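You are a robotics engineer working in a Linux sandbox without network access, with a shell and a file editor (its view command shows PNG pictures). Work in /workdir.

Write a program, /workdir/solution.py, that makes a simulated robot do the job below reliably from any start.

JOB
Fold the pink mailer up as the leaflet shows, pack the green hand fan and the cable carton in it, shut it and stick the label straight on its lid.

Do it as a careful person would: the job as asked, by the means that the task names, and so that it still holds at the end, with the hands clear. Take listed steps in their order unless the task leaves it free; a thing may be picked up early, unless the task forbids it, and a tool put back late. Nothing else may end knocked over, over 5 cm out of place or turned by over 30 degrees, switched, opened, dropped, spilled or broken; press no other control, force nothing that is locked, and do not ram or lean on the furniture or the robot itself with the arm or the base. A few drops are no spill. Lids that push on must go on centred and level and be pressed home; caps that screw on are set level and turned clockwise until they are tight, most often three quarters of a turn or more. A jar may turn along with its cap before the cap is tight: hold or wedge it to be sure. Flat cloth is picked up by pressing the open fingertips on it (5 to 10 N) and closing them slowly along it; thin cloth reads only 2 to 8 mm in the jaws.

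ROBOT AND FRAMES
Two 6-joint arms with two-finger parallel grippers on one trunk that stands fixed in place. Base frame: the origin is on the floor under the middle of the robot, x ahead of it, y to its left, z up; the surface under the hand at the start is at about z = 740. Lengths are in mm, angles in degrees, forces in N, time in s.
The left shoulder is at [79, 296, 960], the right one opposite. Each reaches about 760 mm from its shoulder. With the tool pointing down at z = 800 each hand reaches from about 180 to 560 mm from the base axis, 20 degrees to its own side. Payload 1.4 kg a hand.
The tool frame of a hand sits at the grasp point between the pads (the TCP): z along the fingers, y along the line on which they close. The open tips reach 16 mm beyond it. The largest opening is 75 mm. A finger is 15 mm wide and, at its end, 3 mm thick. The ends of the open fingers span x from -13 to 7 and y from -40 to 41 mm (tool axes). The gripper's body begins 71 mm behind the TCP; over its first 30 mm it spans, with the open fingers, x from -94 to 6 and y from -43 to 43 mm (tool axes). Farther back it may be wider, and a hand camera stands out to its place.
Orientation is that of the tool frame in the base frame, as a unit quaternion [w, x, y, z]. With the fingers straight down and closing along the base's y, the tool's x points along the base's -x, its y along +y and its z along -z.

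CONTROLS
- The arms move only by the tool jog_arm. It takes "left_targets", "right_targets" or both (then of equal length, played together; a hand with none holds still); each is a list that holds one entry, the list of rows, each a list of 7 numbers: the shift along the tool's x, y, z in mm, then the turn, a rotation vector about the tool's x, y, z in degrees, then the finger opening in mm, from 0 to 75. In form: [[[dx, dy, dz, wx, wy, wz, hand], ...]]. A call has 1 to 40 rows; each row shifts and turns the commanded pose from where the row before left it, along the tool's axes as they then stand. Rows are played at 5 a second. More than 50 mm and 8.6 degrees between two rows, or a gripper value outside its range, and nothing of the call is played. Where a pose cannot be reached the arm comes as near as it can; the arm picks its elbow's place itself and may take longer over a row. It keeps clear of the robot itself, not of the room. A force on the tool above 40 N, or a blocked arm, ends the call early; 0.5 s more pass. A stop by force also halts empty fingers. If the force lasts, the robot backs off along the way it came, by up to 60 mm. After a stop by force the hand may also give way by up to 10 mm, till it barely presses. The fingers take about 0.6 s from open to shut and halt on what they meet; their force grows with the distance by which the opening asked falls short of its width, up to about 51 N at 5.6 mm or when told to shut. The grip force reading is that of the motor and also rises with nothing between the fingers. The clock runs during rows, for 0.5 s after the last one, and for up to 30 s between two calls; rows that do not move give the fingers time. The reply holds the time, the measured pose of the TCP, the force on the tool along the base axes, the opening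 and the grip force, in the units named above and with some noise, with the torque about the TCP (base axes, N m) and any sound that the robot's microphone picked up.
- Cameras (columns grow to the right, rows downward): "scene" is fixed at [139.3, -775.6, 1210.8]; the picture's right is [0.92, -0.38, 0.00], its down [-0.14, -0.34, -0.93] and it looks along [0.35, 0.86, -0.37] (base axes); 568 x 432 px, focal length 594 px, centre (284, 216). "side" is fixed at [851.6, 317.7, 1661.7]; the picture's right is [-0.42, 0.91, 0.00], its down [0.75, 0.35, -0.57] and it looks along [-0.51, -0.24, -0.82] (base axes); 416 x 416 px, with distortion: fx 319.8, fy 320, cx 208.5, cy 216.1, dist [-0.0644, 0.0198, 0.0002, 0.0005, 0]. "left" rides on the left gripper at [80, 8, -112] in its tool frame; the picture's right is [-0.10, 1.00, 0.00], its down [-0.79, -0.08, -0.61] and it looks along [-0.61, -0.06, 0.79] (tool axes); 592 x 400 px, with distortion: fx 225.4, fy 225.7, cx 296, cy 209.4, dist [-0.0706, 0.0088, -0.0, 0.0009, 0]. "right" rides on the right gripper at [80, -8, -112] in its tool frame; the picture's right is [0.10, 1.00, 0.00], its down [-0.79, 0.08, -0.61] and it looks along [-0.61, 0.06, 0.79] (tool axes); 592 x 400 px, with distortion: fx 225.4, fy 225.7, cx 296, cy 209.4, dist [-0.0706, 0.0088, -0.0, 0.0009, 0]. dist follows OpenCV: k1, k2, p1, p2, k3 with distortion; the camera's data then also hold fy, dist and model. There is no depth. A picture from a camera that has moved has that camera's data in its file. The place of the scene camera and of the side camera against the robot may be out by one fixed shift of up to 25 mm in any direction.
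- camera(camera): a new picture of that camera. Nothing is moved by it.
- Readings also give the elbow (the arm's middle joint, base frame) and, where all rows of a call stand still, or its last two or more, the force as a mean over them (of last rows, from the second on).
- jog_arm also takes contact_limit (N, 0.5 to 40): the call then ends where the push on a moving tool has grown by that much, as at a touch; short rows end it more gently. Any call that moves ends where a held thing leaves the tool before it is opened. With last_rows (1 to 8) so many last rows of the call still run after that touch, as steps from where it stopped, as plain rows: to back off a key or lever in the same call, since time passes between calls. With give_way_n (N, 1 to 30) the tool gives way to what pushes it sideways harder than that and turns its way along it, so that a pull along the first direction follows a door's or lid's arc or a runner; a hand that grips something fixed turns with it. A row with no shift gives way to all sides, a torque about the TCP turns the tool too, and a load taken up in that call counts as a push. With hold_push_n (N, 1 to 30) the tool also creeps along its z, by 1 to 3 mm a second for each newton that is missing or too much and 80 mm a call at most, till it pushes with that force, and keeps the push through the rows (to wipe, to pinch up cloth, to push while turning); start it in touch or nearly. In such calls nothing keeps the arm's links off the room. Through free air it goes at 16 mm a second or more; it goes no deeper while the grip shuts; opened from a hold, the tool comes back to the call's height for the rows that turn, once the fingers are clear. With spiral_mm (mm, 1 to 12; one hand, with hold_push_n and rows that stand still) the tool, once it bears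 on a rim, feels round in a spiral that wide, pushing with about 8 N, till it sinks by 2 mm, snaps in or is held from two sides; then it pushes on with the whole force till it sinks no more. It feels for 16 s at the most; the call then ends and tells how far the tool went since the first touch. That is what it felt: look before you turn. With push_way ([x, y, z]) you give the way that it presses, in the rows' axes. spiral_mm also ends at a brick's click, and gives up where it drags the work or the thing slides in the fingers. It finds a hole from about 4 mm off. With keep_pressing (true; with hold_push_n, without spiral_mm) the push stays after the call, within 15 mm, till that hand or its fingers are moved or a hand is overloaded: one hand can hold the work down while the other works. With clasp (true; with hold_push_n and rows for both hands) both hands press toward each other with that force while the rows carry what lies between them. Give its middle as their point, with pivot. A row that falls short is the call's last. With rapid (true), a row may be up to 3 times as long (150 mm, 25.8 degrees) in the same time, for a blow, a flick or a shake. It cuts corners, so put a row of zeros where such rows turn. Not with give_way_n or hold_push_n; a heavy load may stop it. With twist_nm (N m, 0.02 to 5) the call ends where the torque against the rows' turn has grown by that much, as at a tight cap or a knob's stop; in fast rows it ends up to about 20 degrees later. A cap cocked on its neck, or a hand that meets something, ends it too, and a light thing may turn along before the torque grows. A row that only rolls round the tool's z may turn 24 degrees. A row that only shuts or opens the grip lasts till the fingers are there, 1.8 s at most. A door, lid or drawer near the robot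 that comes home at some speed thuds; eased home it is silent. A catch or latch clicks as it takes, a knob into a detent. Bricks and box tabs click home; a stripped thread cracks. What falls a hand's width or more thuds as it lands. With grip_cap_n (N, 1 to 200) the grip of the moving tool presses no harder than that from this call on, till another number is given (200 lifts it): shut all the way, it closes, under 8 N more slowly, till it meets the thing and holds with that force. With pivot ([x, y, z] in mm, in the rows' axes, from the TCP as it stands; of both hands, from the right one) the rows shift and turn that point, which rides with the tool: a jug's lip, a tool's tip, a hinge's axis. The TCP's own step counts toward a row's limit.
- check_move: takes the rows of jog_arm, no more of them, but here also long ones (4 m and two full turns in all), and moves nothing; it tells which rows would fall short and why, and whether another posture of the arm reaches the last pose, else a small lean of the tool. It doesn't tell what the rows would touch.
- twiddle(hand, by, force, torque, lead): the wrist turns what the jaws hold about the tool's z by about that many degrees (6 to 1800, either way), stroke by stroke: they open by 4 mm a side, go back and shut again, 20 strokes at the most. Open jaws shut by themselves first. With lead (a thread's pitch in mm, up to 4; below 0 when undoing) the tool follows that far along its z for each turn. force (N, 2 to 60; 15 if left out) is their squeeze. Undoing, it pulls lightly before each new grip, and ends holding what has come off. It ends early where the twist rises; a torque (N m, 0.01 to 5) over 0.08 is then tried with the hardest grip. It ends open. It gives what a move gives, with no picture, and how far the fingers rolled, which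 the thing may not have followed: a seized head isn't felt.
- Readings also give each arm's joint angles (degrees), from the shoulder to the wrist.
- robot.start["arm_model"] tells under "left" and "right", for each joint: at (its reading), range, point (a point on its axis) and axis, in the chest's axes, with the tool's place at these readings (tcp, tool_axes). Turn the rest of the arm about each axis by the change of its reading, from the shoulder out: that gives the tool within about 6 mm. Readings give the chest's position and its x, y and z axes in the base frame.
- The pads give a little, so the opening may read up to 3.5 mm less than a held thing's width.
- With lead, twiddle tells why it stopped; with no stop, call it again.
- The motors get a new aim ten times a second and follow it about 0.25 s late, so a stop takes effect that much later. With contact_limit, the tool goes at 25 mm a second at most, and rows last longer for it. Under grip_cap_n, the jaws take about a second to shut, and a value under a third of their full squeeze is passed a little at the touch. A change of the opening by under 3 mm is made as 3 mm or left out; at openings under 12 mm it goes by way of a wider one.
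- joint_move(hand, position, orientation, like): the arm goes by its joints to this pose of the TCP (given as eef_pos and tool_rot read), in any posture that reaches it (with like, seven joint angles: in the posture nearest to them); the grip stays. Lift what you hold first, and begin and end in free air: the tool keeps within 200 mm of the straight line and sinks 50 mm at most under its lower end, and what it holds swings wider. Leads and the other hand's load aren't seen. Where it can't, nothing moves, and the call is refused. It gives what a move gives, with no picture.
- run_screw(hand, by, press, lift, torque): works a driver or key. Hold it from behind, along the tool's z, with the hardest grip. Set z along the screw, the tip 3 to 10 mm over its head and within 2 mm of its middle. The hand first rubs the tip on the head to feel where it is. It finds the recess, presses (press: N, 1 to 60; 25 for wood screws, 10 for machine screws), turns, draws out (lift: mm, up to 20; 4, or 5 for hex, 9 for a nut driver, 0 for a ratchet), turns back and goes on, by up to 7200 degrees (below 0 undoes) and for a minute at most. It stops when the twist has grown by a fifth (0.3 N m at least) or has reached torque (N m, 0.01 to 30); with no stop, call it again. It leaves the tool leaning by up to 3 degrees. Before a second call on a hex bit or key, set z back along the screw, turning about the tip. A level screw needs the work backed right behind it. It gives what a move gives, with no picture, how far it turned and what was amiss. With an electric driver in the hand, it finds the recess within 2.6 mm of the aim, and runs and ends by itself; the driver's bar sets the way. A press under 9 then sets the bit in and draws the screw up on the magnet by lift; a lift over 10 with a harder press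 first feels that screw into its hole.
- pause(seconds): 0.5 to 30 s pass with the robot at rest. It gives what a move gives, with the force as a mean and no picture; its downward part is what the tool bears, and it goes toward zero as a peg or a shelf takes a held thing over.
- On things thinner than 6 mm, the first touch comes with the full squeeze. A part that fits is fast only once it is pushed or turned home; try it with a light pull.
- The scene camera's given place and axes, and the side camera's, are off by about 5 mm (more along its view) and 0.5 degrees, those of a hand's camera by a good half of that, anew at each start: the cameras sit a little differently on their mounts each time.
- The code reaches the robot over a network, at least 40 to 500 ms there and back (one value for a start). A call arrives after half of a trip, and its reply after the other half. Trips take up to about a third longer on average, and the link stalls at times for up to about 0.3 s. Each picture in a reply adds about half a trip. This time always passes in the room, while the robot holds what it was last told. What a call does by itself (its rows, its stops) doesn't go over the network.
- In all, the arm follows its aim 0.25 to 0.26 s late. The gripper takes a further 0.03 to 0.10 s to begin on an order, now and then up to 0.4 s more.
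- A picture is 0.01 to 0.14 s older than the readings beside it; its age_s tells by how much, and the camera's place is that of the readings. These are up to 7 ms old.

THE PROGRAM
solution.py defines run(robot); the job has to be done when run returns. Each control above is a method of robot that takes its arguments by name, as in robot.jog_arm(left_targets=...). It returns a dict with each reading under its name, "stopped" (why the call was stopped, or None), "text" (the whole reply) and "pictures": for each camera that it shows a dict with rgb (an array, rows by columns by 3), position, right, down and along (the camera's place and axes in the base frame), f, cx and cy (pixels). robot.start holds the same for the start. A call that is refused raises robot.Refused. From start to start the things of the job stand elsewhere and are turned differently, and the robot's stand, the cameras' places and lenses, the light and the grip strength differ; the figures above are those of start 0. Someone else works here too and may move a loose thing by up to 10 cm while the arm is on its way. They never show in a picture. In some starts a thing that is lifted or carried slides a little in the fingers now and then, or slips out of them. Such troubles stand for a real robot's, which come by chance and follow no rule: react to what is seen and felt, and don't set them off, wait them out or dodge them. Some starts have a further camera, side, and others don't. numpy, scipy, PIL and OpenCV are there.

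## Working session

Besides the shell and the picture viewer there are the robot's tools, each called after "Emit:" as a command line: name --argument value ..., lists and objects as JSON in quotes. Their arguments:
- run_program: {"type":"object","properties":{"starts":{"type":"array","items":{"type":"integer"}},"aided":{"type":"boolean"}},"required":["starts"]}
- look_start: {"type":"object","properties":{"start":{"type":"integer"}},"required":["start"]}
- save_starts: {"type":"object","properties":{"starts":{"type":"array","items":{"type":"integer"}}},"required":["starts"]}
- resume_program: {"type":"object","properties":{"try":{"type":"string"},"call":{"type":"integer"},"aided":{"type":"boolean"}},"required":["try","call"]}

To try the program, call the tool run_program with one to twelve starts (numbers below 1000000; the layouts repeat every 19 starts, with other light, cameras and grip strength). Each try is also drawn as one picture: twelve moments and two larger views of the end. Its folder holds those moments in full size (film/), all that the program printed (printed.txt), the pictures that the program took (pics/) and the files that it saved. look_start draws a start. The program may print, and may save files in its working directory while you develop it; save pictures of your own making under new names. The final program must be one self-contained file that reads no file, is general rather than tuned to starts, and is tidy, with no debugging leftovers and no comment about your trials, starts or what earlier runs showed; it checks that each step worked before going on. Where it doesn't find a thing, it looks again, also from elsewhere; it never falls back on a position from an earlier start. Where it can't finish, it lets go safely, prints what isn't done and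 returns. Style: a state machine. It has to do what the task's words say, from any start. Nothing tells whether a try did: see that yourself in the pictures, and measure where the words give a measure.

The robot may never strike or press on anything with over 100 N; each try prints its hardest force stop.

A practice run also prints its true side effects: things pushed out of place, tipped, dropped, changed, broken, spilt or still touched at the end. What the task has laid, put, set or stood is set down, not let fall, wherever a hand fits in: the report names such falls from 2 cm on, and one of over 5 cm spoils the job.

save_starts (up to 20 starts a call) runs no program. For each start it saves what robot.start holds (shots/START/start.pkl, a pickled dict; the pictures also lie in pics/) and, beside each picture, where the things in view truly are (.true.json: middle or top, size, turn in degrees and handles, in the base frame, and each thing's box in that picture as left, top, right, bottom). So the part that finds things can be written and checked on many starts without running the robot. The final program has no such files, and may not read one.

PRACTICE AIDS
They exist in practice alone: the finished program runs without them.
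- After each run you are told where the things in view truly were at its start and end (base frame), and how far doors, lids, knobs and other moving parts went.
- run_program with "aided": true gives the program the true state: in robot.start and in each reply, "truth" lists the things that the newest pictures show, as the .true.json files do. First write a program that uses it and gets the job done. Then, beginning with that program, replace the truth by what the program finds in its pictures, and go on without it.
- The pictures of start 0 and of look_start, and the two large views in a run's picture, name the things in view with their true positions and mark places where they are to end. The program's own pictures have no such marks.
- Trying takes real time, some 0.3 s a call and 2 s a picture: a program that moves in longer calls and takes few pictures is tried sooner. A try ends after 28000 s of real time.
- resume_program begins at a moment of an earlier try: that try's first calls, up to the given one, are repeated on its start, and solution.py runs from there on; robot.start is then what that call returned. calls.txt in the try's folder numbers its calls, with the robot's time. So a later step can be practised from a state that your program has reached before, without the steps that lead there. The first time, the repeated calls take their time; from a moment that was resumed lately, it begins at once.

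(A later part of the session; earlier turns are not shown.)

View /workdir/tmp/a.png

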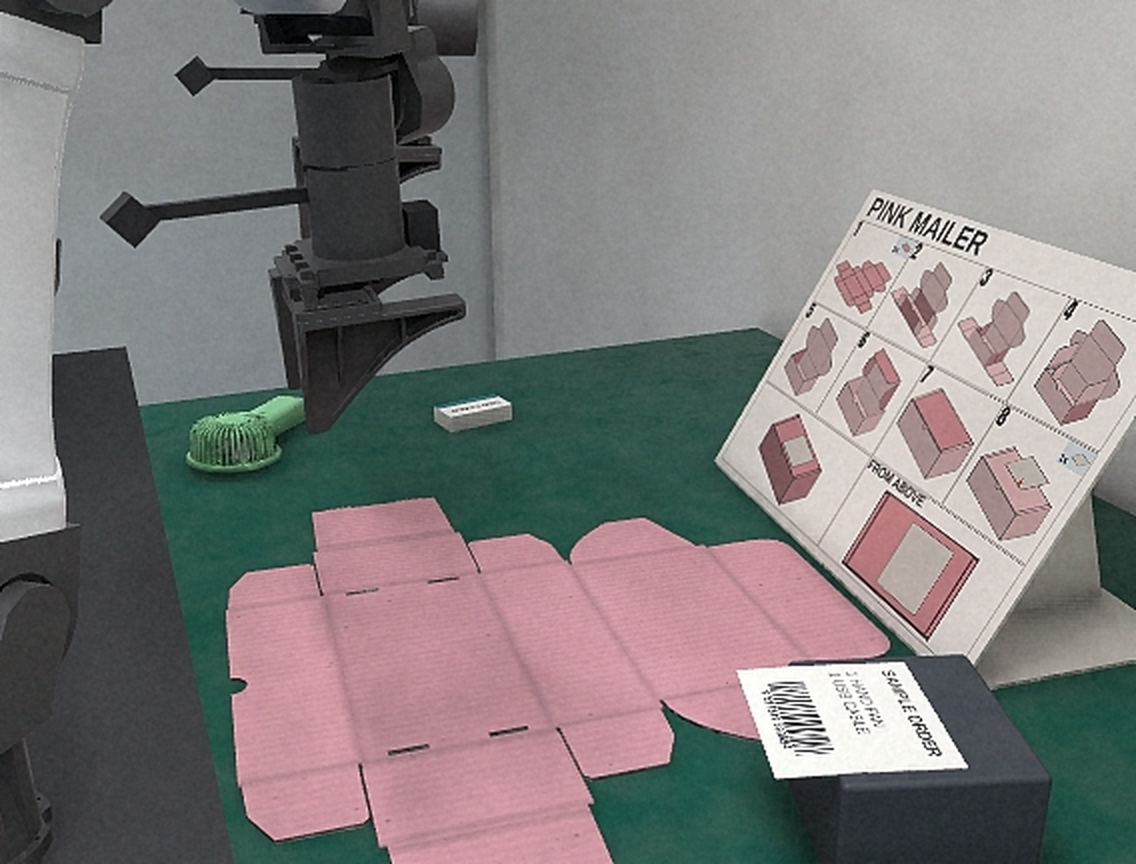

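View /workdir/tmp/b.png

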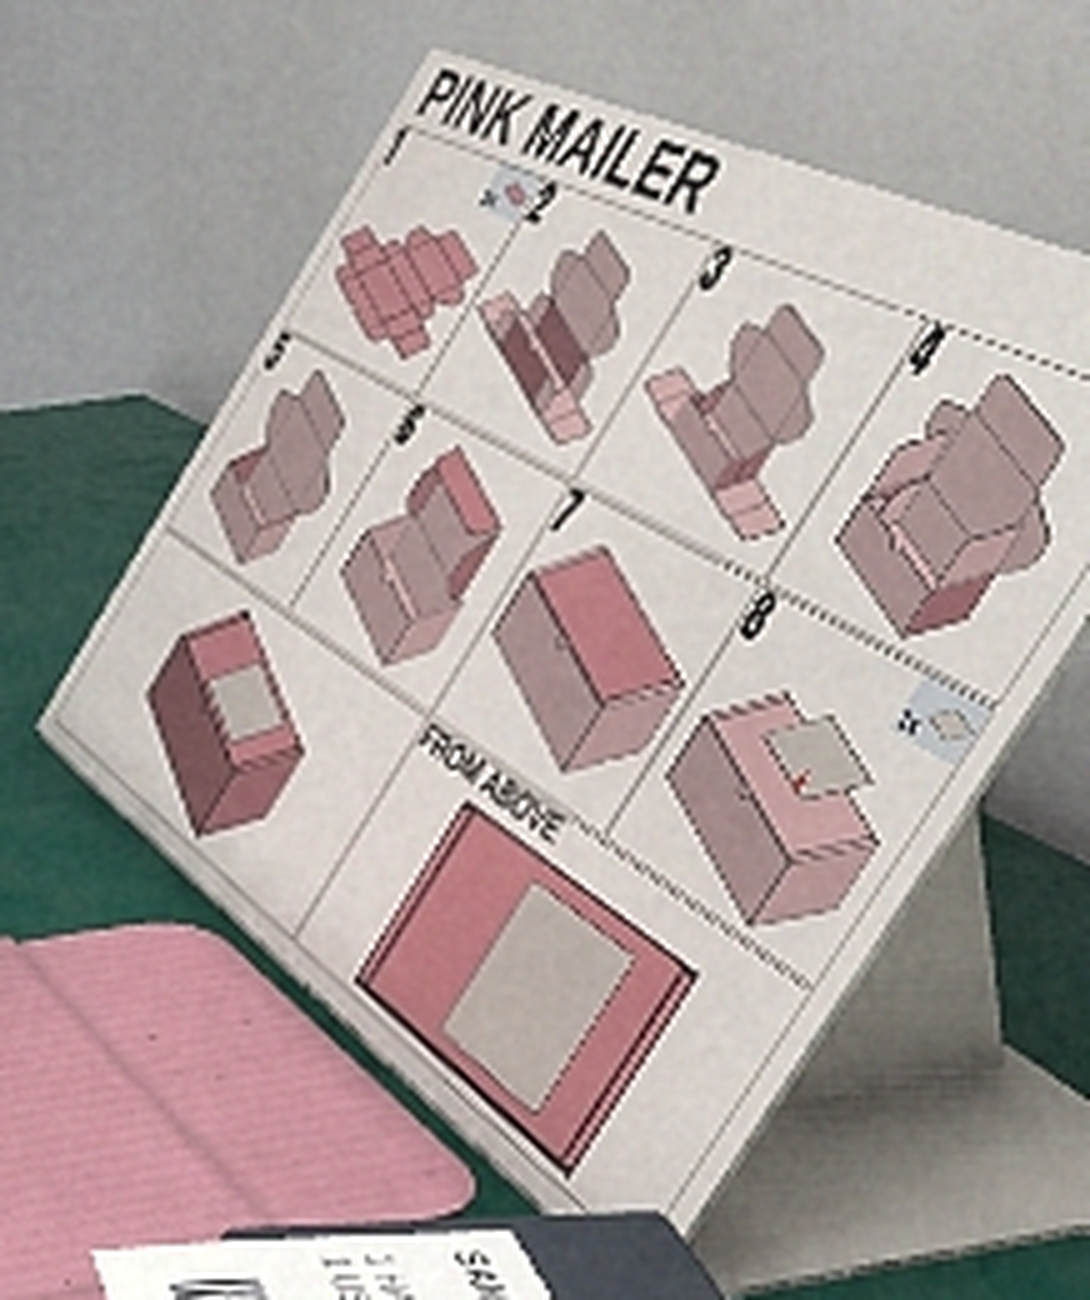

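```bash
cd /workdir; python3 -c "
from PIL import Image
W=Image.new('RGB',(416*5,416*4))
for s in range(19):
    W.paste(Image.open(f'shots/{s}/pics/000_side.png'),(416*(s%5),416*(s//5)))
W.save('tmp/a.png')
W=Image.new('RGB',(568*4,432*5))
for s in range(19):
    W.paste(Image.open(f'shots/{s}/pics/000_scene.png'),(568*(s%4),432*(s//4)))
W.save('tmp/b.png')
"; python3 -c "import numpy,scipy,cv2,PIL;print(numpy.__version__,scipy.__version__,cv2.__version__,PIL.__version__)"; python3 -c "import mujoco"; python3 -c "import matplotlib"; which gcc g++ cc
```

```text
2.3.5 1.16.1 4.12.0 12.3.0Traceback (most recent call last):
  File "<string>", line 1, in <module>
    import matplotlib
ModuleNotFoundError: No module named 'matplotlib'
which: no gcc in (/usr/local/sbin:/usr/local/bin:/usr/sbin:/usr/bin:/sbin:/bin)
which: no g++ in (/usr/local/sbin:/usr/local/bin:/usr/sbin:/usr/bin:/sbin:/bin)
which: no cc in (/usr/local/sbin:/usr/local/bin:/usr/sbin:/usr/bin:/sbin:/bin)
```

View /workdir/tmp/a.png

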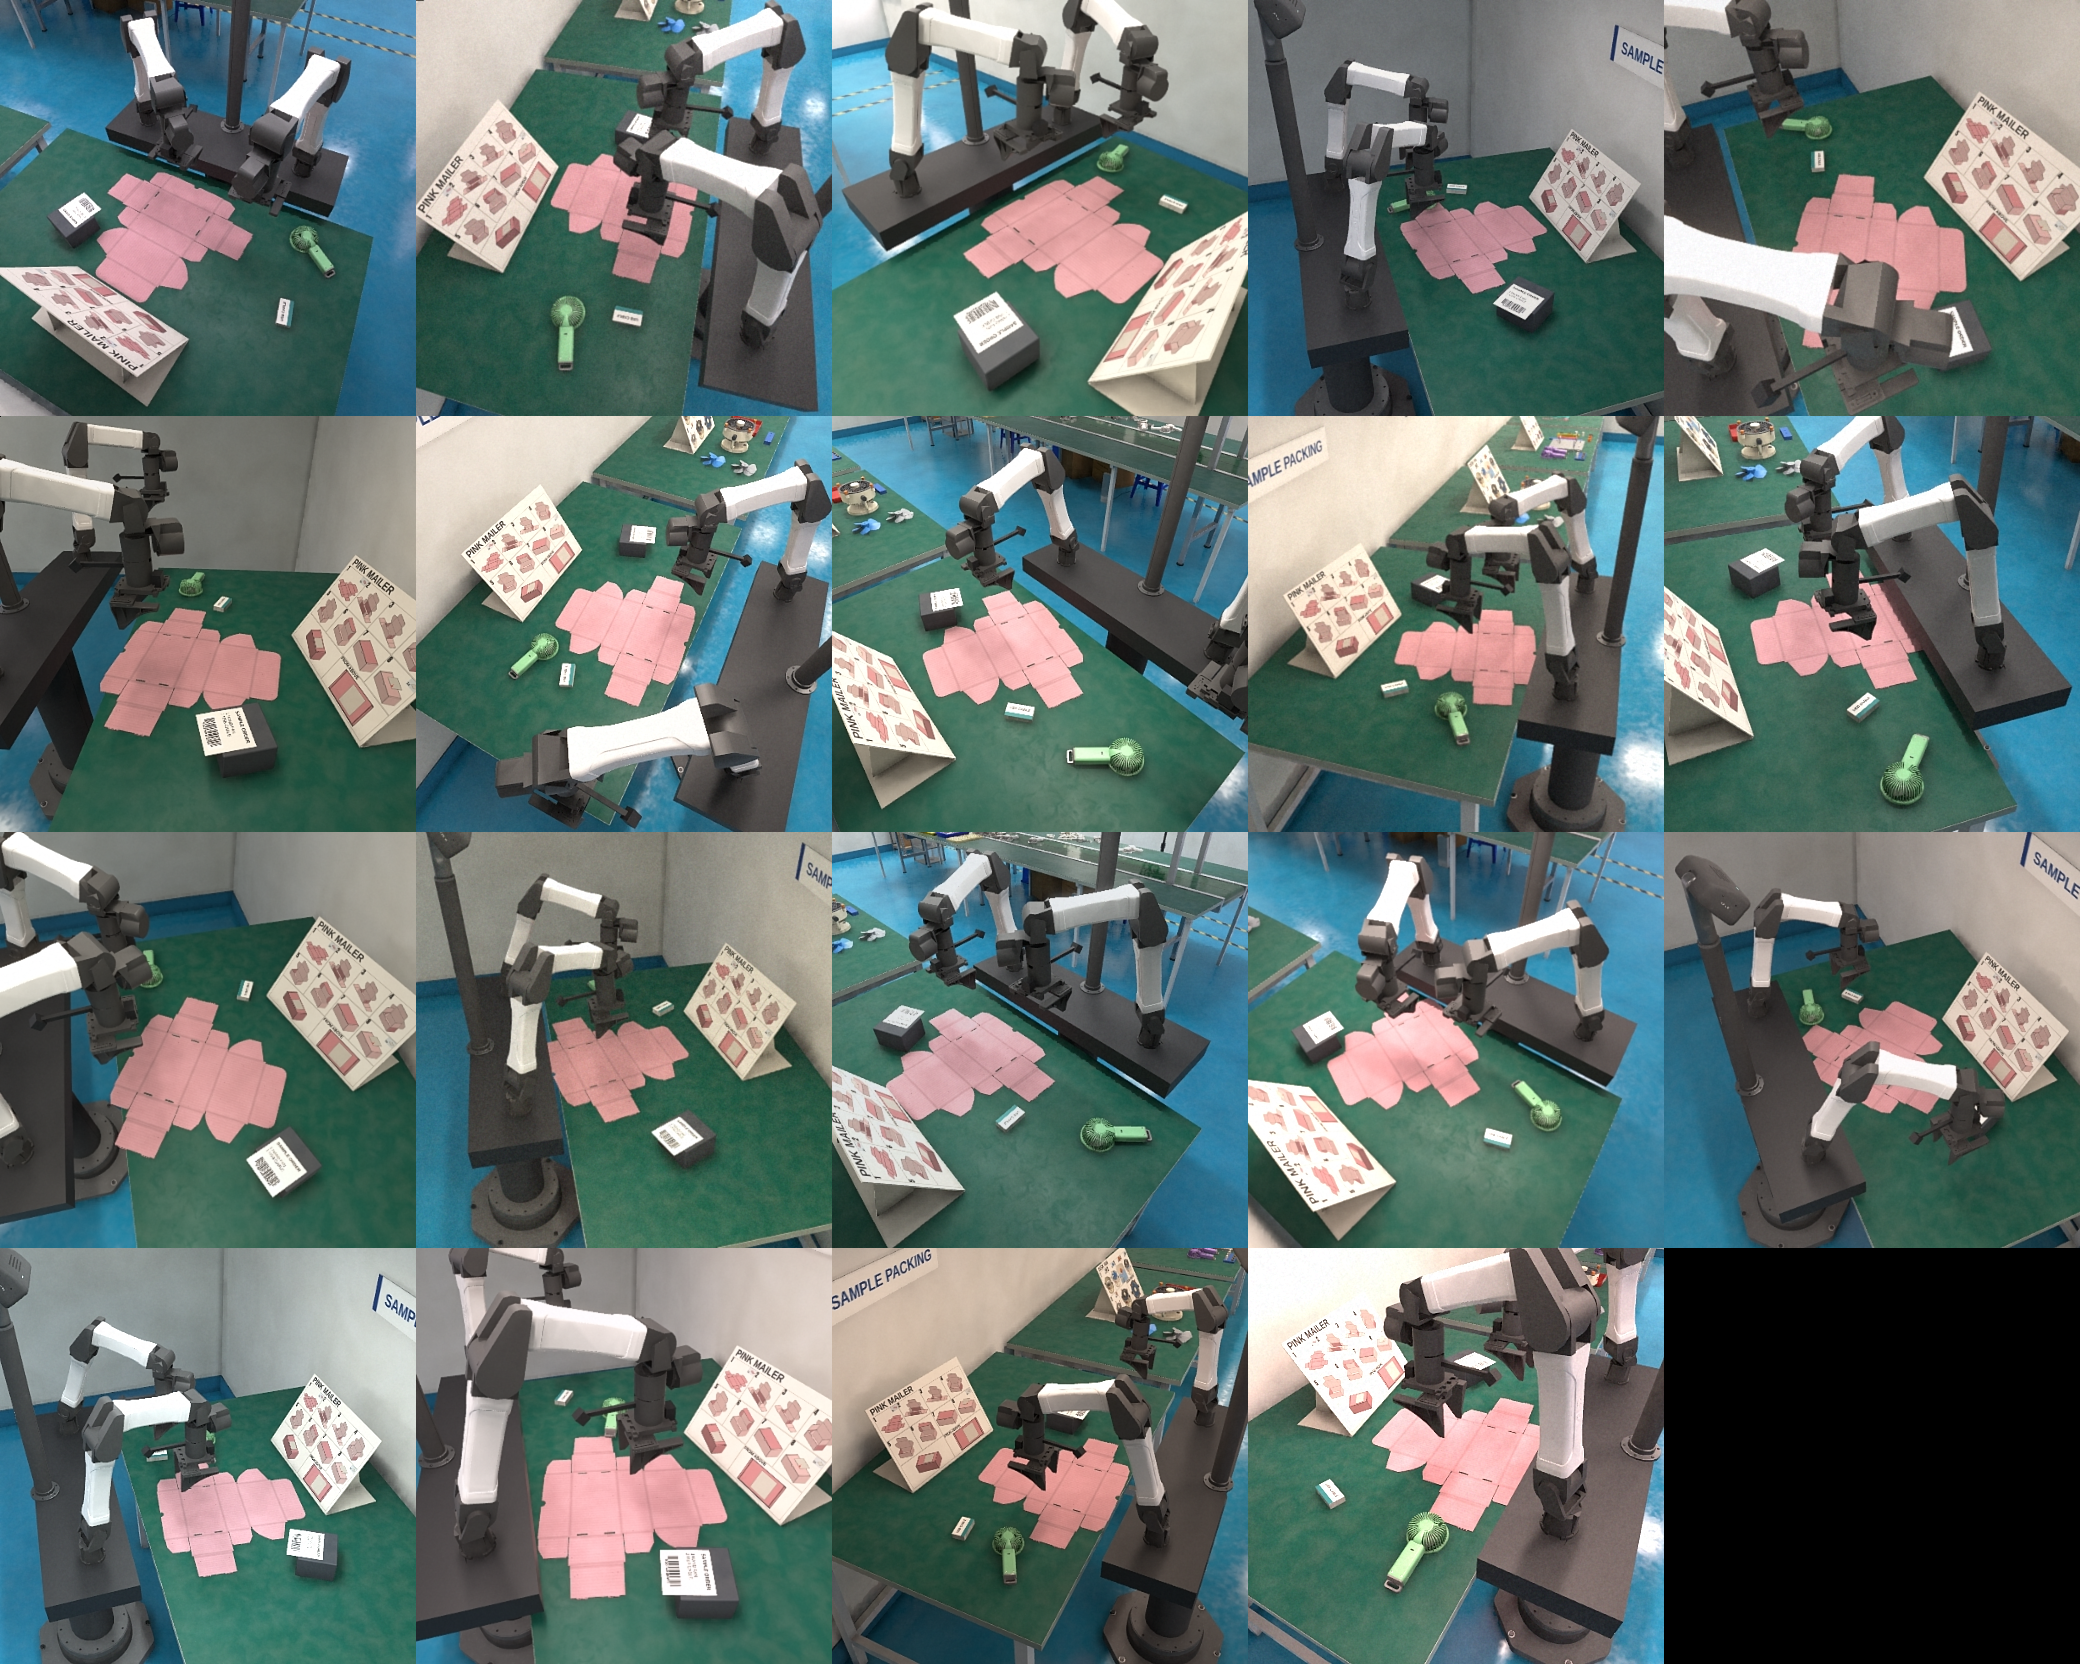

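View /workdir/tmp/b.png

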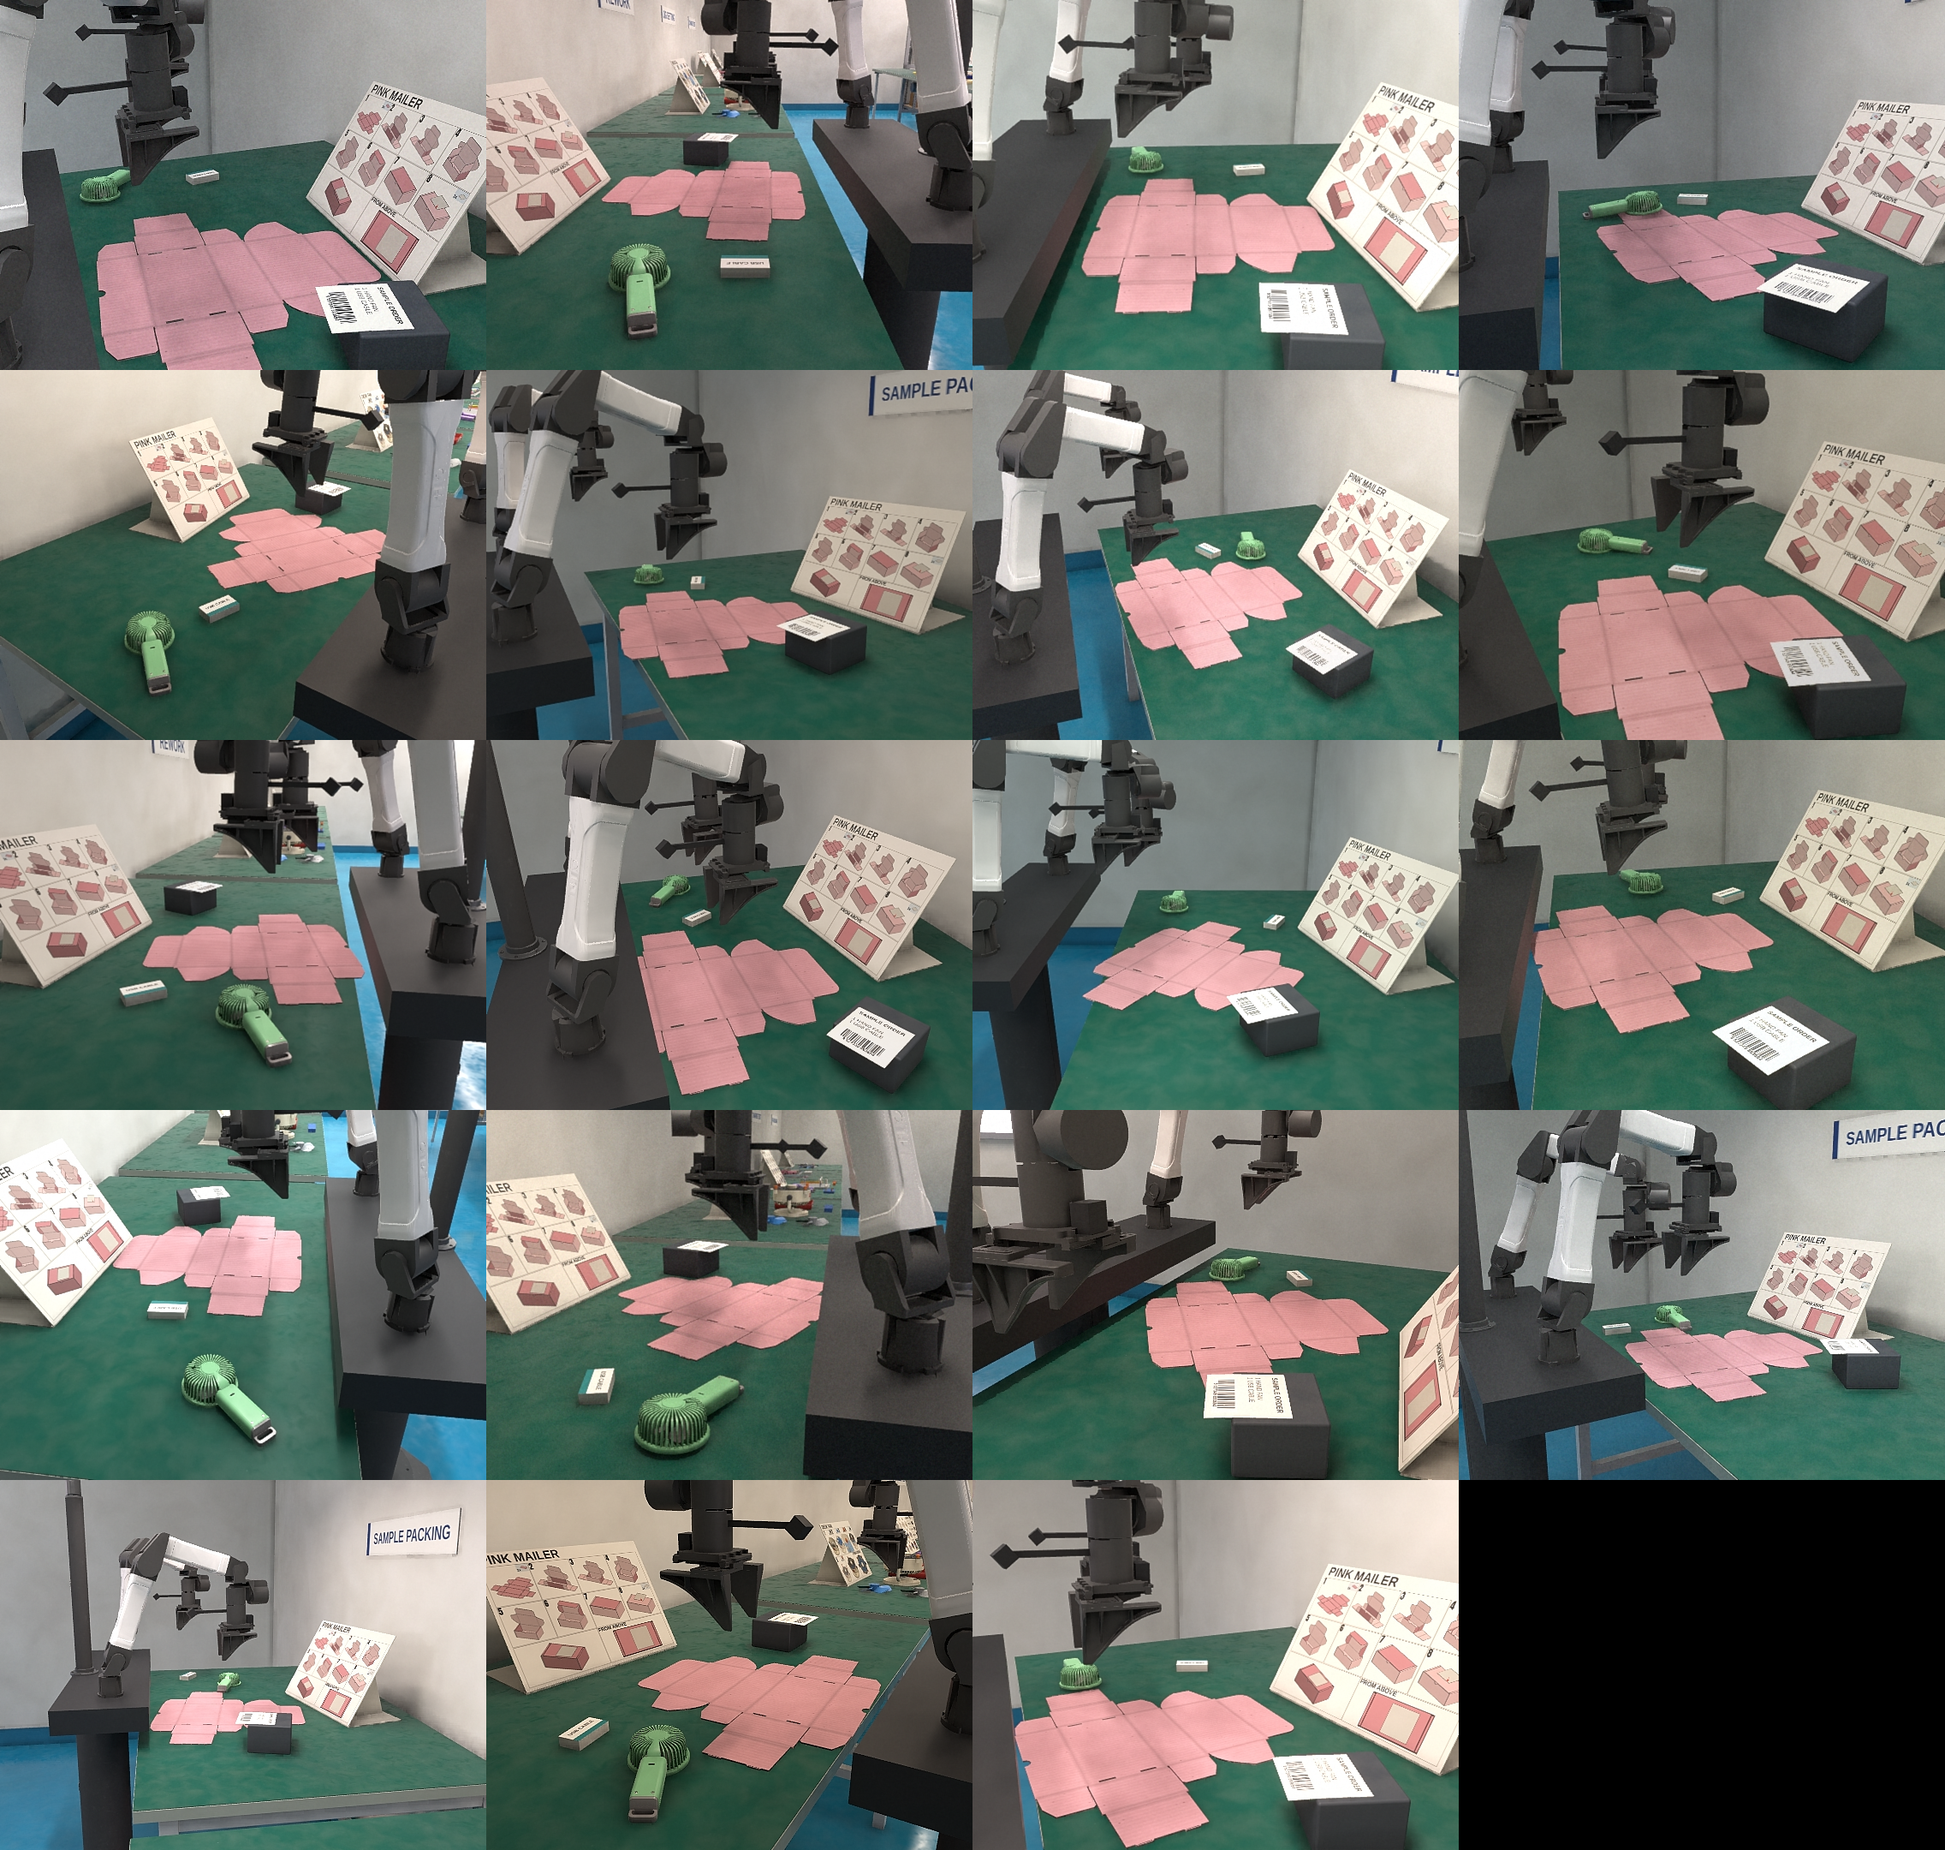

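```bash
cd /workdir; cat > tmp/geo.py <<'E'
import json,glob,pickle
import numpy as np
from collections import defaultdict
acc=defaultdict(list)
names=set()
for s in range(19):
    th={}
    for f in glob.glob(f'shots/{s}/pics/*.true.json'):
        for t in json.load(open(f))['things']: th[t['name']]=t
    names|=set(th)
    m=th['pink mailer']; c=np.array(m['centre'])
    # accurate yaw from pivots
    try:
        d=np.array(th['pink mailer left inner wall']['pivot'])-np.array(th['pink mailer right wall top']['pivot'])
    except KeyError: continue
    a=np.arctan2(-d[0],d[1]); R=np.array([[np.cos(a),-np.sin(a),0],[np.sin(a),np.cos(a),0],[0,0,1]])
    for n,t in th.items():
        if 'moves' in t:
            acc[n].append(np.r_[R.T@(t['centre']-c),R.T@(t['pivot']-c),R.T@t['axis'],t['shut_open'],R.T@(t['handles'][0]-c) if 'handles' in t else [0,0,0]])
np.set_printoptions(suppress=True,linewidth=200,precision=1)
for n in sorted(acc): print(n[12:].ljust(22),len(acc[n]),np.mean(acc[n],0))
print(names)
E
python3 tmp/geo.py
```

```text
back wall              9 [99.2  0.2  0.  61.5  0.   0.  -0.  -1.   0.  90.   0.   0.   0.   0. ]
front wall             13 [-98.9   0.1  -0.1 -61.7   0.2  -0.1   0.    1.    0.   90.    0.    0.    0.    0. ]
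left back ear          10 [ 97.8 137.8   0.   99.6 110.    0.    1.   -0.    0.   90.    0.   93.6 159.7   0. ]
left front ear         11 [-97.8 137.8  -0.1 -99.7 110.1  -0.1   1.   -0.    0.   90.    0.  -93.8 159.5  -0.1]
left inner wall        13 [ -0.  232.3  -0.1  -0.  195.4  -0.1   1.   -0.    0.   90.    0.   -0.2 261.7  -0.1]
left lid wing          2 [196.6 130.3   0.  194.6 102.1   0.    1.   -0.    0.   90.    0.  208.1 160.1   0. ]
left outer wall        13 [ -0.1 151.1  -0.1  -0.2 113.6   0.    1.   -0.    0.   90.    0.    0.    0.    0. ]
left wall top          13 [  0.1 192.1  -0.1  -0.1 188.5  -0.1   1.   -0.    0.   90.    0.    0.    0.    0. ]
lid                    2 [197.1   0.4   0.  136.8   0.5   0.   -0.   -1.    0.   90.    0.    0.    0.    0. ]
right back ear         11 [  97.7 -137.4    0.    99.8 -109.7    0.    -1.     0.     0.    90.     0.    93.6 -159.1    0. ]
right front ear        10 [ -97.8 -137.4   -0.1  -99.9 -109.7   -0.1   -1.     0.     0.    90.     0.   -93.8 -159.2   -0.1]
right inner wall       7 [  -0.1 -232.     0.     0.  -195.     0.    -1.     0.     0.    90.     0.    -0.1 -261.2    0. ]
right lid wing         2 [ 196.7 -129.4    0.   195.5 -101.4    0.    -1.     0.     0.    90.     0.   208.6 -159.5    0. ]
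right outer wall       13 [  -0.  -150.7    0.     0.1 -113.1    0.    -1.     0.     0.    90.     0.     0.     0.     0. ]
right wall top         13 [  -0.  -191.7    0.    -0.  -188.     0.    -1.     0.     0.    90.     0.     0.     0.     0. ]
{'label feeder', 'pink mailer left back ear', 'pink mailer lid', 'pink mailer', 'pink mailer inside', 'green hand fan', 'pink mailer right front ear', 'pink mailer back wall', 'pink mailer right inner wall', 'pink mailer left wall top', 'cable carton', 'pink mailer left front ear', 'pink mailer left inner wall', 'pink mailer right wall top', 'pink mailer right back ear', 'label', 'pink mailer right lid wing', 'pink mailer tuck flap', 'pink mailer right outer wall', 'pink mailer left lid wing', 'pink mailer left outer wall', 'pink mailer front wall'}
```

```bash
cd /workdir; cat > solution.py <<'E'
import numpy as np, time
def run(robot):
    print(robot.start.keys())
    print([a for a in dir(robot) if not a.startswith('_')])
    t=time.time()
    r=robot.jog_arm(left_targets=[[[0,0,0,0,0,0,0]]*3], right_targets=[[[0,0,0,0,0,0,0]]*3])
    print(time.time()-t)
    print(r['text']); print(r.keys(), list(r.get('pictures',{}).keys()))
    for t in r.get('truth',[]): print(t)
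    t=time.time()
    r=robot.camera(camera='left'); print(time.time()-t); print(r['text']); print(r.keys())
    r=robot.camera(camera='right')
    r=robot.camera(camera='scene')
    t=time.time()
    r=robot.pause(seconds=0.5); print(time.time()-t); print(r['text']); print(r.keys())
    r=robot.check_move(left_targets=[[[0,0,500,0,0,0,0]]]); print(r)
E
```

```text
(no output)
```

Emit:
run_program --starts '[0]' --aided true

```text
start 0: the program ran to its end; ended at 4 s after 6 calls; force stops 0; side effects: none; picture: runs/002_start0/film.png
truly, at the start (base frame, mm): pink mailer middle [327.0, -46.0, 741.0], turned -95.0 degrees; green hand fan middle [279.0, 425.0, 761.0], turned 143.0 degrees; pink mailer inside top [331.0, -46.0, 743.0], turned -95.0 degrees; cable carton middle [506.0, 403.0, 749.0], turned -171.0 degrees; label middle [492.0, -310.0, 815.0], turned -108.0 degrees; pink mailer front wall middle [228.0, -37.0, 741.0], turned to 0.0 degrees (shut 90.0, open 0.0); pink mailer left front ear middle [242.0, 100.0, 741.0], turned to -0.0 degrees (shut 90.0, open 0.0); pink mailer right front ear middle [217.0, -174.0, 741.0], turned to -0.0 degrees (shut 90.0, open 0.0); pink mailer left inner wall middle [348.0, 185.0, 741.0], turned to 0.0 degrees (shut 90.0, open 0.0); pink mailer left outer wall middle [341.0, 104.0, 741.0], turned to 0.0 degrees (shut 90.0, open 0.0); pink mailer back wall middle [425.0, -55.0, 741.0], turned to -0.0 degrees (shut 90.0, open 0.0); pink mailer right outer wall middle [313.0, -196.0, 741.0], turned to -0.0 degrees (shut 90.0, open 0.0); pink mailer left wall top middle [345.0, 145.0, 741.0], turned to 0.0 degrees (shut 90.0, open 0.0); pink mailer right wall top middle [309.0, -237.0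, 741.0], turned to 0.0 degrees (shut 90.0, open 0.0); pink mailer left back ear middle [437.0, 82.0, 741.0], turned to 0.0 degrees (shut 90.0, open 0.0); pink mailer right back ear middle [411.0, -192.0, 741.0], turned to 0.0 degrees (shut 90.0, open 0.0)
truly, at the end (base frame, mm): pink mailer middle [327.0, -46.0, 741.0], turned -95.0 degrees; green hand fan middle [279.0, 425.0, 761.0], turned 143.0 degrees; pink mailer inside top [331.0, -46.0, 743.0], turned -95.0 degrees; cable carton middle [506.0, 403.0, 749.0], turned -171.0 degrees; label middle [492.0, -310.0, 815.0], turned -108.0 degrees; pink mailer front wall middle [228.0, -37.0, 741.0], turned to 0.0 degrees (shut 90.0, open 0.0); pink mailer left front ear middle [242.0, 100.0, 741.0], turned to -0.0 degrees (shut 90.0, open 0.0); pink mailer right front ear middle [217.0, -174.0, 741.0], turned to -0.0 degrees (shut 90.0, open 0.0); pink mailer left inner wall middle [348.0, 185.0, 741.0], turned to 0.0 degrees (shut 90.0, open 0.0); pink mailer left outer wall middle [341.0, 104.0, 741.0], turned to 0.0 degrees (shut 90.0, open 0.0); pink mailer back wall middle [425.0, -55.0, 741.0], turned to -0.0 degrees (shut 90.0, open 0.0); pink mailer right outer wall middle [313.0, -196.0, 741.0], turned to -0.0 degrees (shut 90.0, open 0.0); pink mailer left wall top middle [345.0, 145.0, 741.0], turned to 0.0 degrees (shut 90.0, open 0.0); pink mailer right wall top middle [309.0, -237.0, 741.0], turned to 0.0 degrees (shut 90.0, open 0.0); pink mailer left back ear middle [437.0, 82.0, 741.0], turned to 0.0 degrees (shut 90.0, open 0.0); pink mailer right back ear middle [411.0, -192.0, 741.0], turned to 0.0 degrees (shut 90.0, open 0.0)
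truly, parts that move: pink mailer front wall turns from 90 (shut) to 0 (open) degrees: 0 at the start, 0 to 0 on the way, 0 at the end; pink mailer left front ear turns from 90 (shut) to 0 (open) degrees: -0 at the start, -0 to -0 on the way, -0 at the end; pink mailer right front ear turns from 90 (shut) to 0 (open) degrees: -0 at the start, -0 to -0 on the way, -0 at the end; pink mailer left inner wall turns from 90 (shut) to 0 (open) degrees: 0 at the start, 0 to 0 on the way, 0 at the end; pink mailer left outer wall turns from 90 (shut) to 0 (open) degrees: 0 at the start, 0 to 0 on the way, 0 at the end; pink mailer back wall turns from 90 (shut) to 0 (open) degrees: -0 at the start, -0 to -0 on the way, -0 at the end; pink mailer right outer wall turns from 90 (shut) to 0 (open) degrees: -0 at the start, -0 to -0 on the way, -0 at the end; pink mailer left wall top turns from 90 (shut) to 0 (open) degrees: 0 at the start, 0 to 0 on the way, 0 at the end
749.0], 'size': [75.0, 40.0, 18.0], 'yaw': -171.0, 'tilt': 0, 'foot_top_z': [740.0, 758.0]}, {'name': 'label', 'centre': [492.0, -310.0, 815.0], 'size': [100.0, 100.0, 0.0], 'yaw': -108.0, 'tilt': 0, 'foot_top_z': [814.0, 816.0]}, {'name': 'pink mailer front wall', 'centre': [228.0, -37.0, 741.0], 'moves': 'turns', 'axis': [0.09, 1.0, 0.0], 'pivot': [265.0, -40.0, 741.0], 'now': 0.0, 'shut_open': [90.0, 0.0]}, {'name': 'pink mailer left front ear', 'centre': [242.0, 100.0, 741.0], 'handles': [[248.0, 121.0, 741.0]], 'moves': 'turns', 'axis': [1.0, -0.09, 0.0], 'pivot': [238.0, 73.0, 741.0], 'now': -0.0, 'shut_open': [90.0, 0.0]}, {'name': 'pink mailer right front ear', 'centre': [217.0, -174.0, 741.0], 'handles': [[219.0, -196.0, 741.0]], 'moves': 'turns', 'axis': [-1.0, 0.09, 0.0], 'pivot': [217.0, -146.0, 741.0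], 'now': -0.0, 'shut_open': [90.0, 0.0]}, {'name': 'pink mailer left inner wall', 'centre': [348.0, 185.0, 741.0], 'handles': [[351.0, 214.0, 741.0]], 'moves': 'turns', 'axis': [1.0, -0.09, 0.0], 'pivot': [345.0, 148.0, 741.0], 'now': 0.0, 'shut_open': [90.0, 0.0]}, {'name': 'pink mailer left outer wall', 'centre': [341.0, 104.0, 741.0], 'moves': 'turns', 'axis': [1.0, -0.09, 0.0], 'pivot': [337.0, 67.0, 741.0], 'now': 0.0, 'shut_open': [90.0, 0.0]}, {'name': 'pink mailer back wall', 'centre': [425.0, -55.0, 741.0], 'moves': 'turns', 'axis': [-0.09, -1.0, 0.0], 'pivot': [388.0, -52.0, 741.0], 'now': -0.0, 'shut_open': [90.0, 0.0]}, {'name': 'pink mailer right outer wall', 'centre': [313.0, -196.0, 741.0], 'moves': 'turns', 'axis': [-1.0, 0.09, 0.0], 'pivot': [316.0, -159.0, 741.0], 'now': -0.0, 'shut_open': [90.0, 0.0]}, {'name': 'pink mailer left wall top', 'centre': [345.0, 145.0, 741.0], 'moves': 'turns', 'axis': [1.0, -0.09, 0.0], 'pivot': [344.0, 141.0, 741.0], 'now': 0.0, 'shut_open': [90.0, 0.0]}, {'name': 'pink mailer right wall top', 'centre': [309.0, -237.0, 741.0], 'moves': 'turns', 'axis': [-1.0, 0.09, 0.0], 'pivot': [309.0, -234.0, 741.0], 'now': 0.0, 'shut_open': [90.0, 0.0]}, {'name': 'pink mailer left back ear', 'centre': [437.0, 82.0, 741.0], 'handles': [[435.0, 104.0, 741.0]], 'moves': 'turns', 'axis': [1.0, -0.09, 0.0], 'pivot': [436.0, 54.0, 741.0], 'now': 0.0, 'shut_open': [90.0, 0.0]}, {'name': 'pink mailer right back ear', 'centre': [411.0, -192.0, 741.0], 'handles': [[405.0, -213.0, 741.0]], 'moves': 'turns', 'axis': [-1.0, 0.09, 0.0], 'pivot': [416.0, -165.0, 741.0], 'now': 0.0, 'shut_open': [90.0, 0.0]}], 'pictures': {}}
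```

```bash
cd /workdir; ls -R runs | head -50; cat runs/002_start0/calls.txt; cut -c1-900 runs/002_start0/printed.txt
```

```text
runs:
002_start0

runs/002_start0:
calls.txt
film
film.png
pics
printed.txt
solution.py

runs/002_start0/film:
00_0s.png
01_0s.png
02_0s.png
03_2s.png
04_2s.png
05_2s.png
06_2s.png
07_2s.png
08_2s.png
09_4s.png
10_4s.png
11_4s.png

runs/002_start0/pics:
000_left.json
000_left.png
000_right.json
000_right.png
000_scene.json
000_scene.png
000_side.json
000_side.png
002_left.json
002_left.png
003_right.json
003_right.png
004_scene.json
004_scene.png
1 1.6 s jog_arm
2 1.8 s camera
3 1.9 s camera
4 2.1 s camera
5 3.4 s pause
6 3.5 s check_move
dict_keys(['stopped', 'text', 'time_s', 'left_eef_pos', 'left_tool_rot', 'left_ft_force', 'left_wrist_torque', 'left_width', 'left_grasp_force', 'left_joint angles', 'left_elbow', 'right_eef_pos', 'right_tool_rot', 'right_ft_force', 'right_wrist_torque', 'right_width', 'right_grasp_force', 'right_joint angles', 'right_elbow', 'chest position', 'chest axes', 'truth', 'pictures', 'arm_model'])
['Refused', 'start']
2.0845203399658203
time_s: 1.6
left_eef_pos: [321.5, 229.8, 998.7]
left_tool_rot: [0.0, -0.001, 1.0, -0.002]
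left_ft_force: [0.5, 0.8, -0.4]
left_mean force: [0.29, -0.2, 0.12]
left_wrist_torque: [-0.03, 0.04, -0.03]
left_width: 0.0
left_grasp_force: 38.3
left_joint angles: [12.9, 9.1, 0.0, 90.5, 80.3, 89.8, 12.9]
left_elbow: [120.1, 286.0, 1221.0]
right_eef_pos: [265.7, -51.5, 954.2]
right_tool_rot: [-0.006, -0.003, 1.0, -0.01]
right_ft_force: [1.1, 0.7, -0.1]
right_mean force: [0.07, 0.03, 0.07]
right_wrist_torque: [-0.01, 0.0, -0.03]
right_width: 0.0
right_grasp_force: 38.0
right_joint angles: [45.0, 19.1, 0.0, 88.3, 73.9, 90.3, 44.7]
right_elbow: [135.0, -225.2, 1210.0]
left joints allow a turn about the tool's z of: [140.0, -110.0]
right joints allow a turn about the tool's z of: [70.0, -170.0]
chest position: [-0.0, -0.0, 960.0]
chest axes: [[1.0, 0.0, 0.0], [0.0, 1.0, 0.0], [0.0, 0.0, 1.0]]
dict_keys(['stopped', 'text', 'time_s', 'left_eef_pos', 'left_tool_rot', 'left_ft_force', 'left_mean force', 'left_wrist_torque', 'left_width', 'left_grasp_force', 'left_joint angles', 'left_elbow', 'right_eef_pos', 'right_tool_rot', 'right_ft_force', 'right_mean force', 'right_wrist_torque', 'right_width', 'right_grasp_force', 'right_joint angles', 'right_elbow', "left joints allow a turn about the tool's z of", "right joints allow a turn about the tool's z of", 'chest position', 'chest axes', 'truth', 'pictures']) []
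{'name': 'pink mailer', 'centre': [327.0, -46.0, 741.0], 'size': [226.0, 123.0, 3.0], 'yaw': -95.0, 'tilt': 0, 'foot_top_z': [740.0, 743.0]}
{'name': 'green hand fan', 'centre': [279.0, 425.0, 761.0], 'size': [92.0, 189.0, 42.0], 'yaw': 143.0, 'tilt': 4, 'foot_top_z': [733.0, 789.0], 'handles': [[301.0, 454.0, 756.0]]}
{'name': 'pink mailer inside', 'top': [331.0, -46.0, 743.0], 'size': [182.0, 96.0], 'yaw': -95.0}
{'name': 'cable carton', 'centre': [506.0, 403.0, 749.0], 'size': [75.0, 40.0, 18.0], 'yaw': -171.0, 'tilt': 0, 'foot_top_z': [740.0, 758.0]}
{'name': 'label', 'centre': [492.0, -310.0, 815.0], 'size': [100.0, 100.0, 0.0], 'yaw': -108.0, 'tilt': 0, 'foot_top_z': [814.0, 816.0]}
{'name': 'pink mailer front wall', 'centre': [228.0, -37.0, 741.0], 'moves': 'turns', 'axis': [0.09, 1.0, 0.0], 'pivot': [265.0, -40.0, 741.0], 'now': 0.0, 'shut_open': [90.0, 0.0]}
{'name': 'pink mailer left front ear', 'centre': [242.0, 100.0, 741.0], 'handles': [[248.0, 121.0, 741.0]], 'moves': 'turns', 'axis': [1.0, -0.09, 0.0], 'pivot': [238.0, 73.0, 741.0], 'now': -0.0, 'shut_open': [90.0, 0.0]}
{'name': 'pink mailer right front ear', 'centre': [217.0, -174.0, 741.0], 'handles': [[219.0, -196.0, 741.0]], 'moves': 'turns', 'axis': [-1.0, 0.09, 0.0], 'pivot': [217.0, -146.0, 741.0], 'now': -0.0, 'shut_open': [90.0, 0.0]}
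{'name': 'pink mailer left inner wall', 'centre': [348.0, 185.0, 741.0], 'handles': [[351.0, 214.0, 741.0]], 'moves': 'turns', 'axis': [1.0, -0.09, 0.0], 'pivot': [345.0, 148.0, 741.0], 'now': 0.0, 'shut_open': [90.0, 0.0]}
{'name': 'pink mailer left outer wall', 'centre': [341.0, 104.0, 741.0], 'moves': 'turns', 'axis': [1.0, -0.09, 0.0], 'pivot': [337.0, 67.0, 741.0], 'now': 0.0, 'shut_open': [90.0, 0.0]}
{'name': 'pink mailer back wall', 'centre': [425.0, -55.0, 741.0], 'moves': 'turns', 'axis': [-0.09, -1.0, 0.0], 'pivot': [388.0, -52.0, 741.0], 'now': -0.0, 'shut_open': [90.0, 0.0]}
{'name': 'pink mailer right outer wall', 'centre': [313.0, -196.0, 741.0], 'moves': 'turns', 'axis': [-1.0, 0.09, 0.0], 'pivot': [316.0, -159.0, 741.0], 'now': -0.0, 'shut_open': [90.0, 0.0]}
{'name': 'pink mailer left wall top', 'centre': [345.0, 145.0, 741.0], 'moves': 'turns', 'axis': [1.0, -0.09, 0.0], 'pivot': [344.0, 141.0, 741.0], 'now': 0.0, 'shut_open': [90.0, 0.0]}
{'name': 'pink mailer right wall top', 'centre': [309.0, -237.0, 741.0], 'moves': 'turns', 'axis': [-1.0, 0.09, 0.0], 'pivot': [309.0, -234.0, 741.0], 'now': 0.0, 'shut_open': [90.0, 0.0]}
{'name': 'pink mailer left back ear', 'centre': [437.0, 82.0, 741.0], 'handles': [[435.0, 104.0, 741.0]], 'moves': 'turns', 'axis': [1.0, -0.09, 0.0], 'pivot': [436.0, 54.0, 741.0], 'now': 0.0, 'shut_open': [90.0, 0.0]}
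{'name': 'pink mailer right back ear', 'centre': [411.0, -192.0, 741.0], 'handles': [[405.0, -213.0, 741.0]], 'moves': 'turns', 'axis': [-1.0, 0.09, 0.0], 'pivot': [416.0, -165.0, 741.0], 'now': 0.0, 'shut_open': [90.0, 0.0]}
1.3212611675262451
taken
dict_keys(['stopped', 'text', 'taken', 'truth', 'pictures'])
1.4739136695861816
time_s: 3.4
left_eef_pos: [321.5, 229.8, 998.7]
left_tool_rot: [0.0, -0.001, 1.0, -0.002]
left_ft_force: [0.3, 1.2, -0.4]
left_mean force: [0.18, -0.03, 0.21]
left_wrist_torque: [0.0, -0.02, -0.02]
left_width: 0.0
left_grasp_force: 38.4
left_joint angles: [12.9, 9.1, 0.0, 90.5, 80.3, 89.8, 12.9]
left_elbow: [120.1, 286.0, 1221.0]
right_eef_pos: [265.7, -51.5, 954.2]
right_tool_rot: [-0.006, -0.003, 1.0, -0.01]
right_ft_force: [0.8, 0.2, 0.5]
right_mean force: [-0.22, 0.04, 0.09]
right_wrist_torque: [0.04, -0.02, 0.0]
right_width: 0.0
right_grasp_force: 38.5
right_joint angles: [45.0, 19.0, 0.0, 88.3, 73.9, 90.3, 44.7]
right_elbow: [135.0, -225.2, 1210.0]
chest position: [-0.0, -0.0, 960.0]
chest axes: [[1.0, 0.0, 0.0], [0.0, 1.0, 0.0], [0.0, 0.0, 1.0]]
dict_keys(['stopped', 'text', 'time_s', 'left_eef_pos', 'left_tool_rot', 'left_ft_force', 'left_mean force', 'left_wrist_torque', 'left_width', 'left_grasp_force', 'left_joint angles', 'left_elbow', 'right_eef_pos', 'right_tool_rot', 'right_ft_force', 'right_mean force', 'right_wrist_torque', 'right_width', 'right_grasp_force', 'right_joint angles', 'right_elbow', 'chest position', 'chest axes', 'truth', 'pictures'])
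{'stopped': None, 'text': 'every row is in reach', 'every row is in reach': '', 'truth': [{'name': 'pink mailer', 'centre': [327.0, -46.0, 741.0], 'size': [226.0, 123.0, 3.0], 'yaw': -95.0, 'tilt': 0, 'foot_top_z': [740.0, 743.0]}, {'name': 'green hand fan', 'centre': [279.0, 425.0, 761.0], 'size': [92.0, 189.0, 42.0], 'yaw': 143.0, 'tilt': 4, 'foot_top_z': [733.0, 789.0], 'handles': [[301.0, 454.0, 756.0]]}, {'name': 'pink mailer inside', 'top': [331.0, -46.0, 743.0], 'size': [182.0, 96.0], 'yaw': -95.0}, {'name': 'cable carton', 'centre': [506.0, 403.0, 749.0], 'size': [75.0, 40.0, 18.0], 'yaw': -171.0, 'tilt': 0, 'foot_top_z': [740.0, 758.0]}, {'name': 'label', 'centre': [492.0, -310.0, 815.0], 'size': [100.0, 100.0, 0.0], 'yaw': -108.0, 'tilt': 0, 'foot_top_z': [814.0, 816.0]}, {'name': 'pink mailer front wall', 'centre': [228.0, -37.0, 741.0], 'moves': 'turns', 'axis': [0.09, 1.0, 0
```

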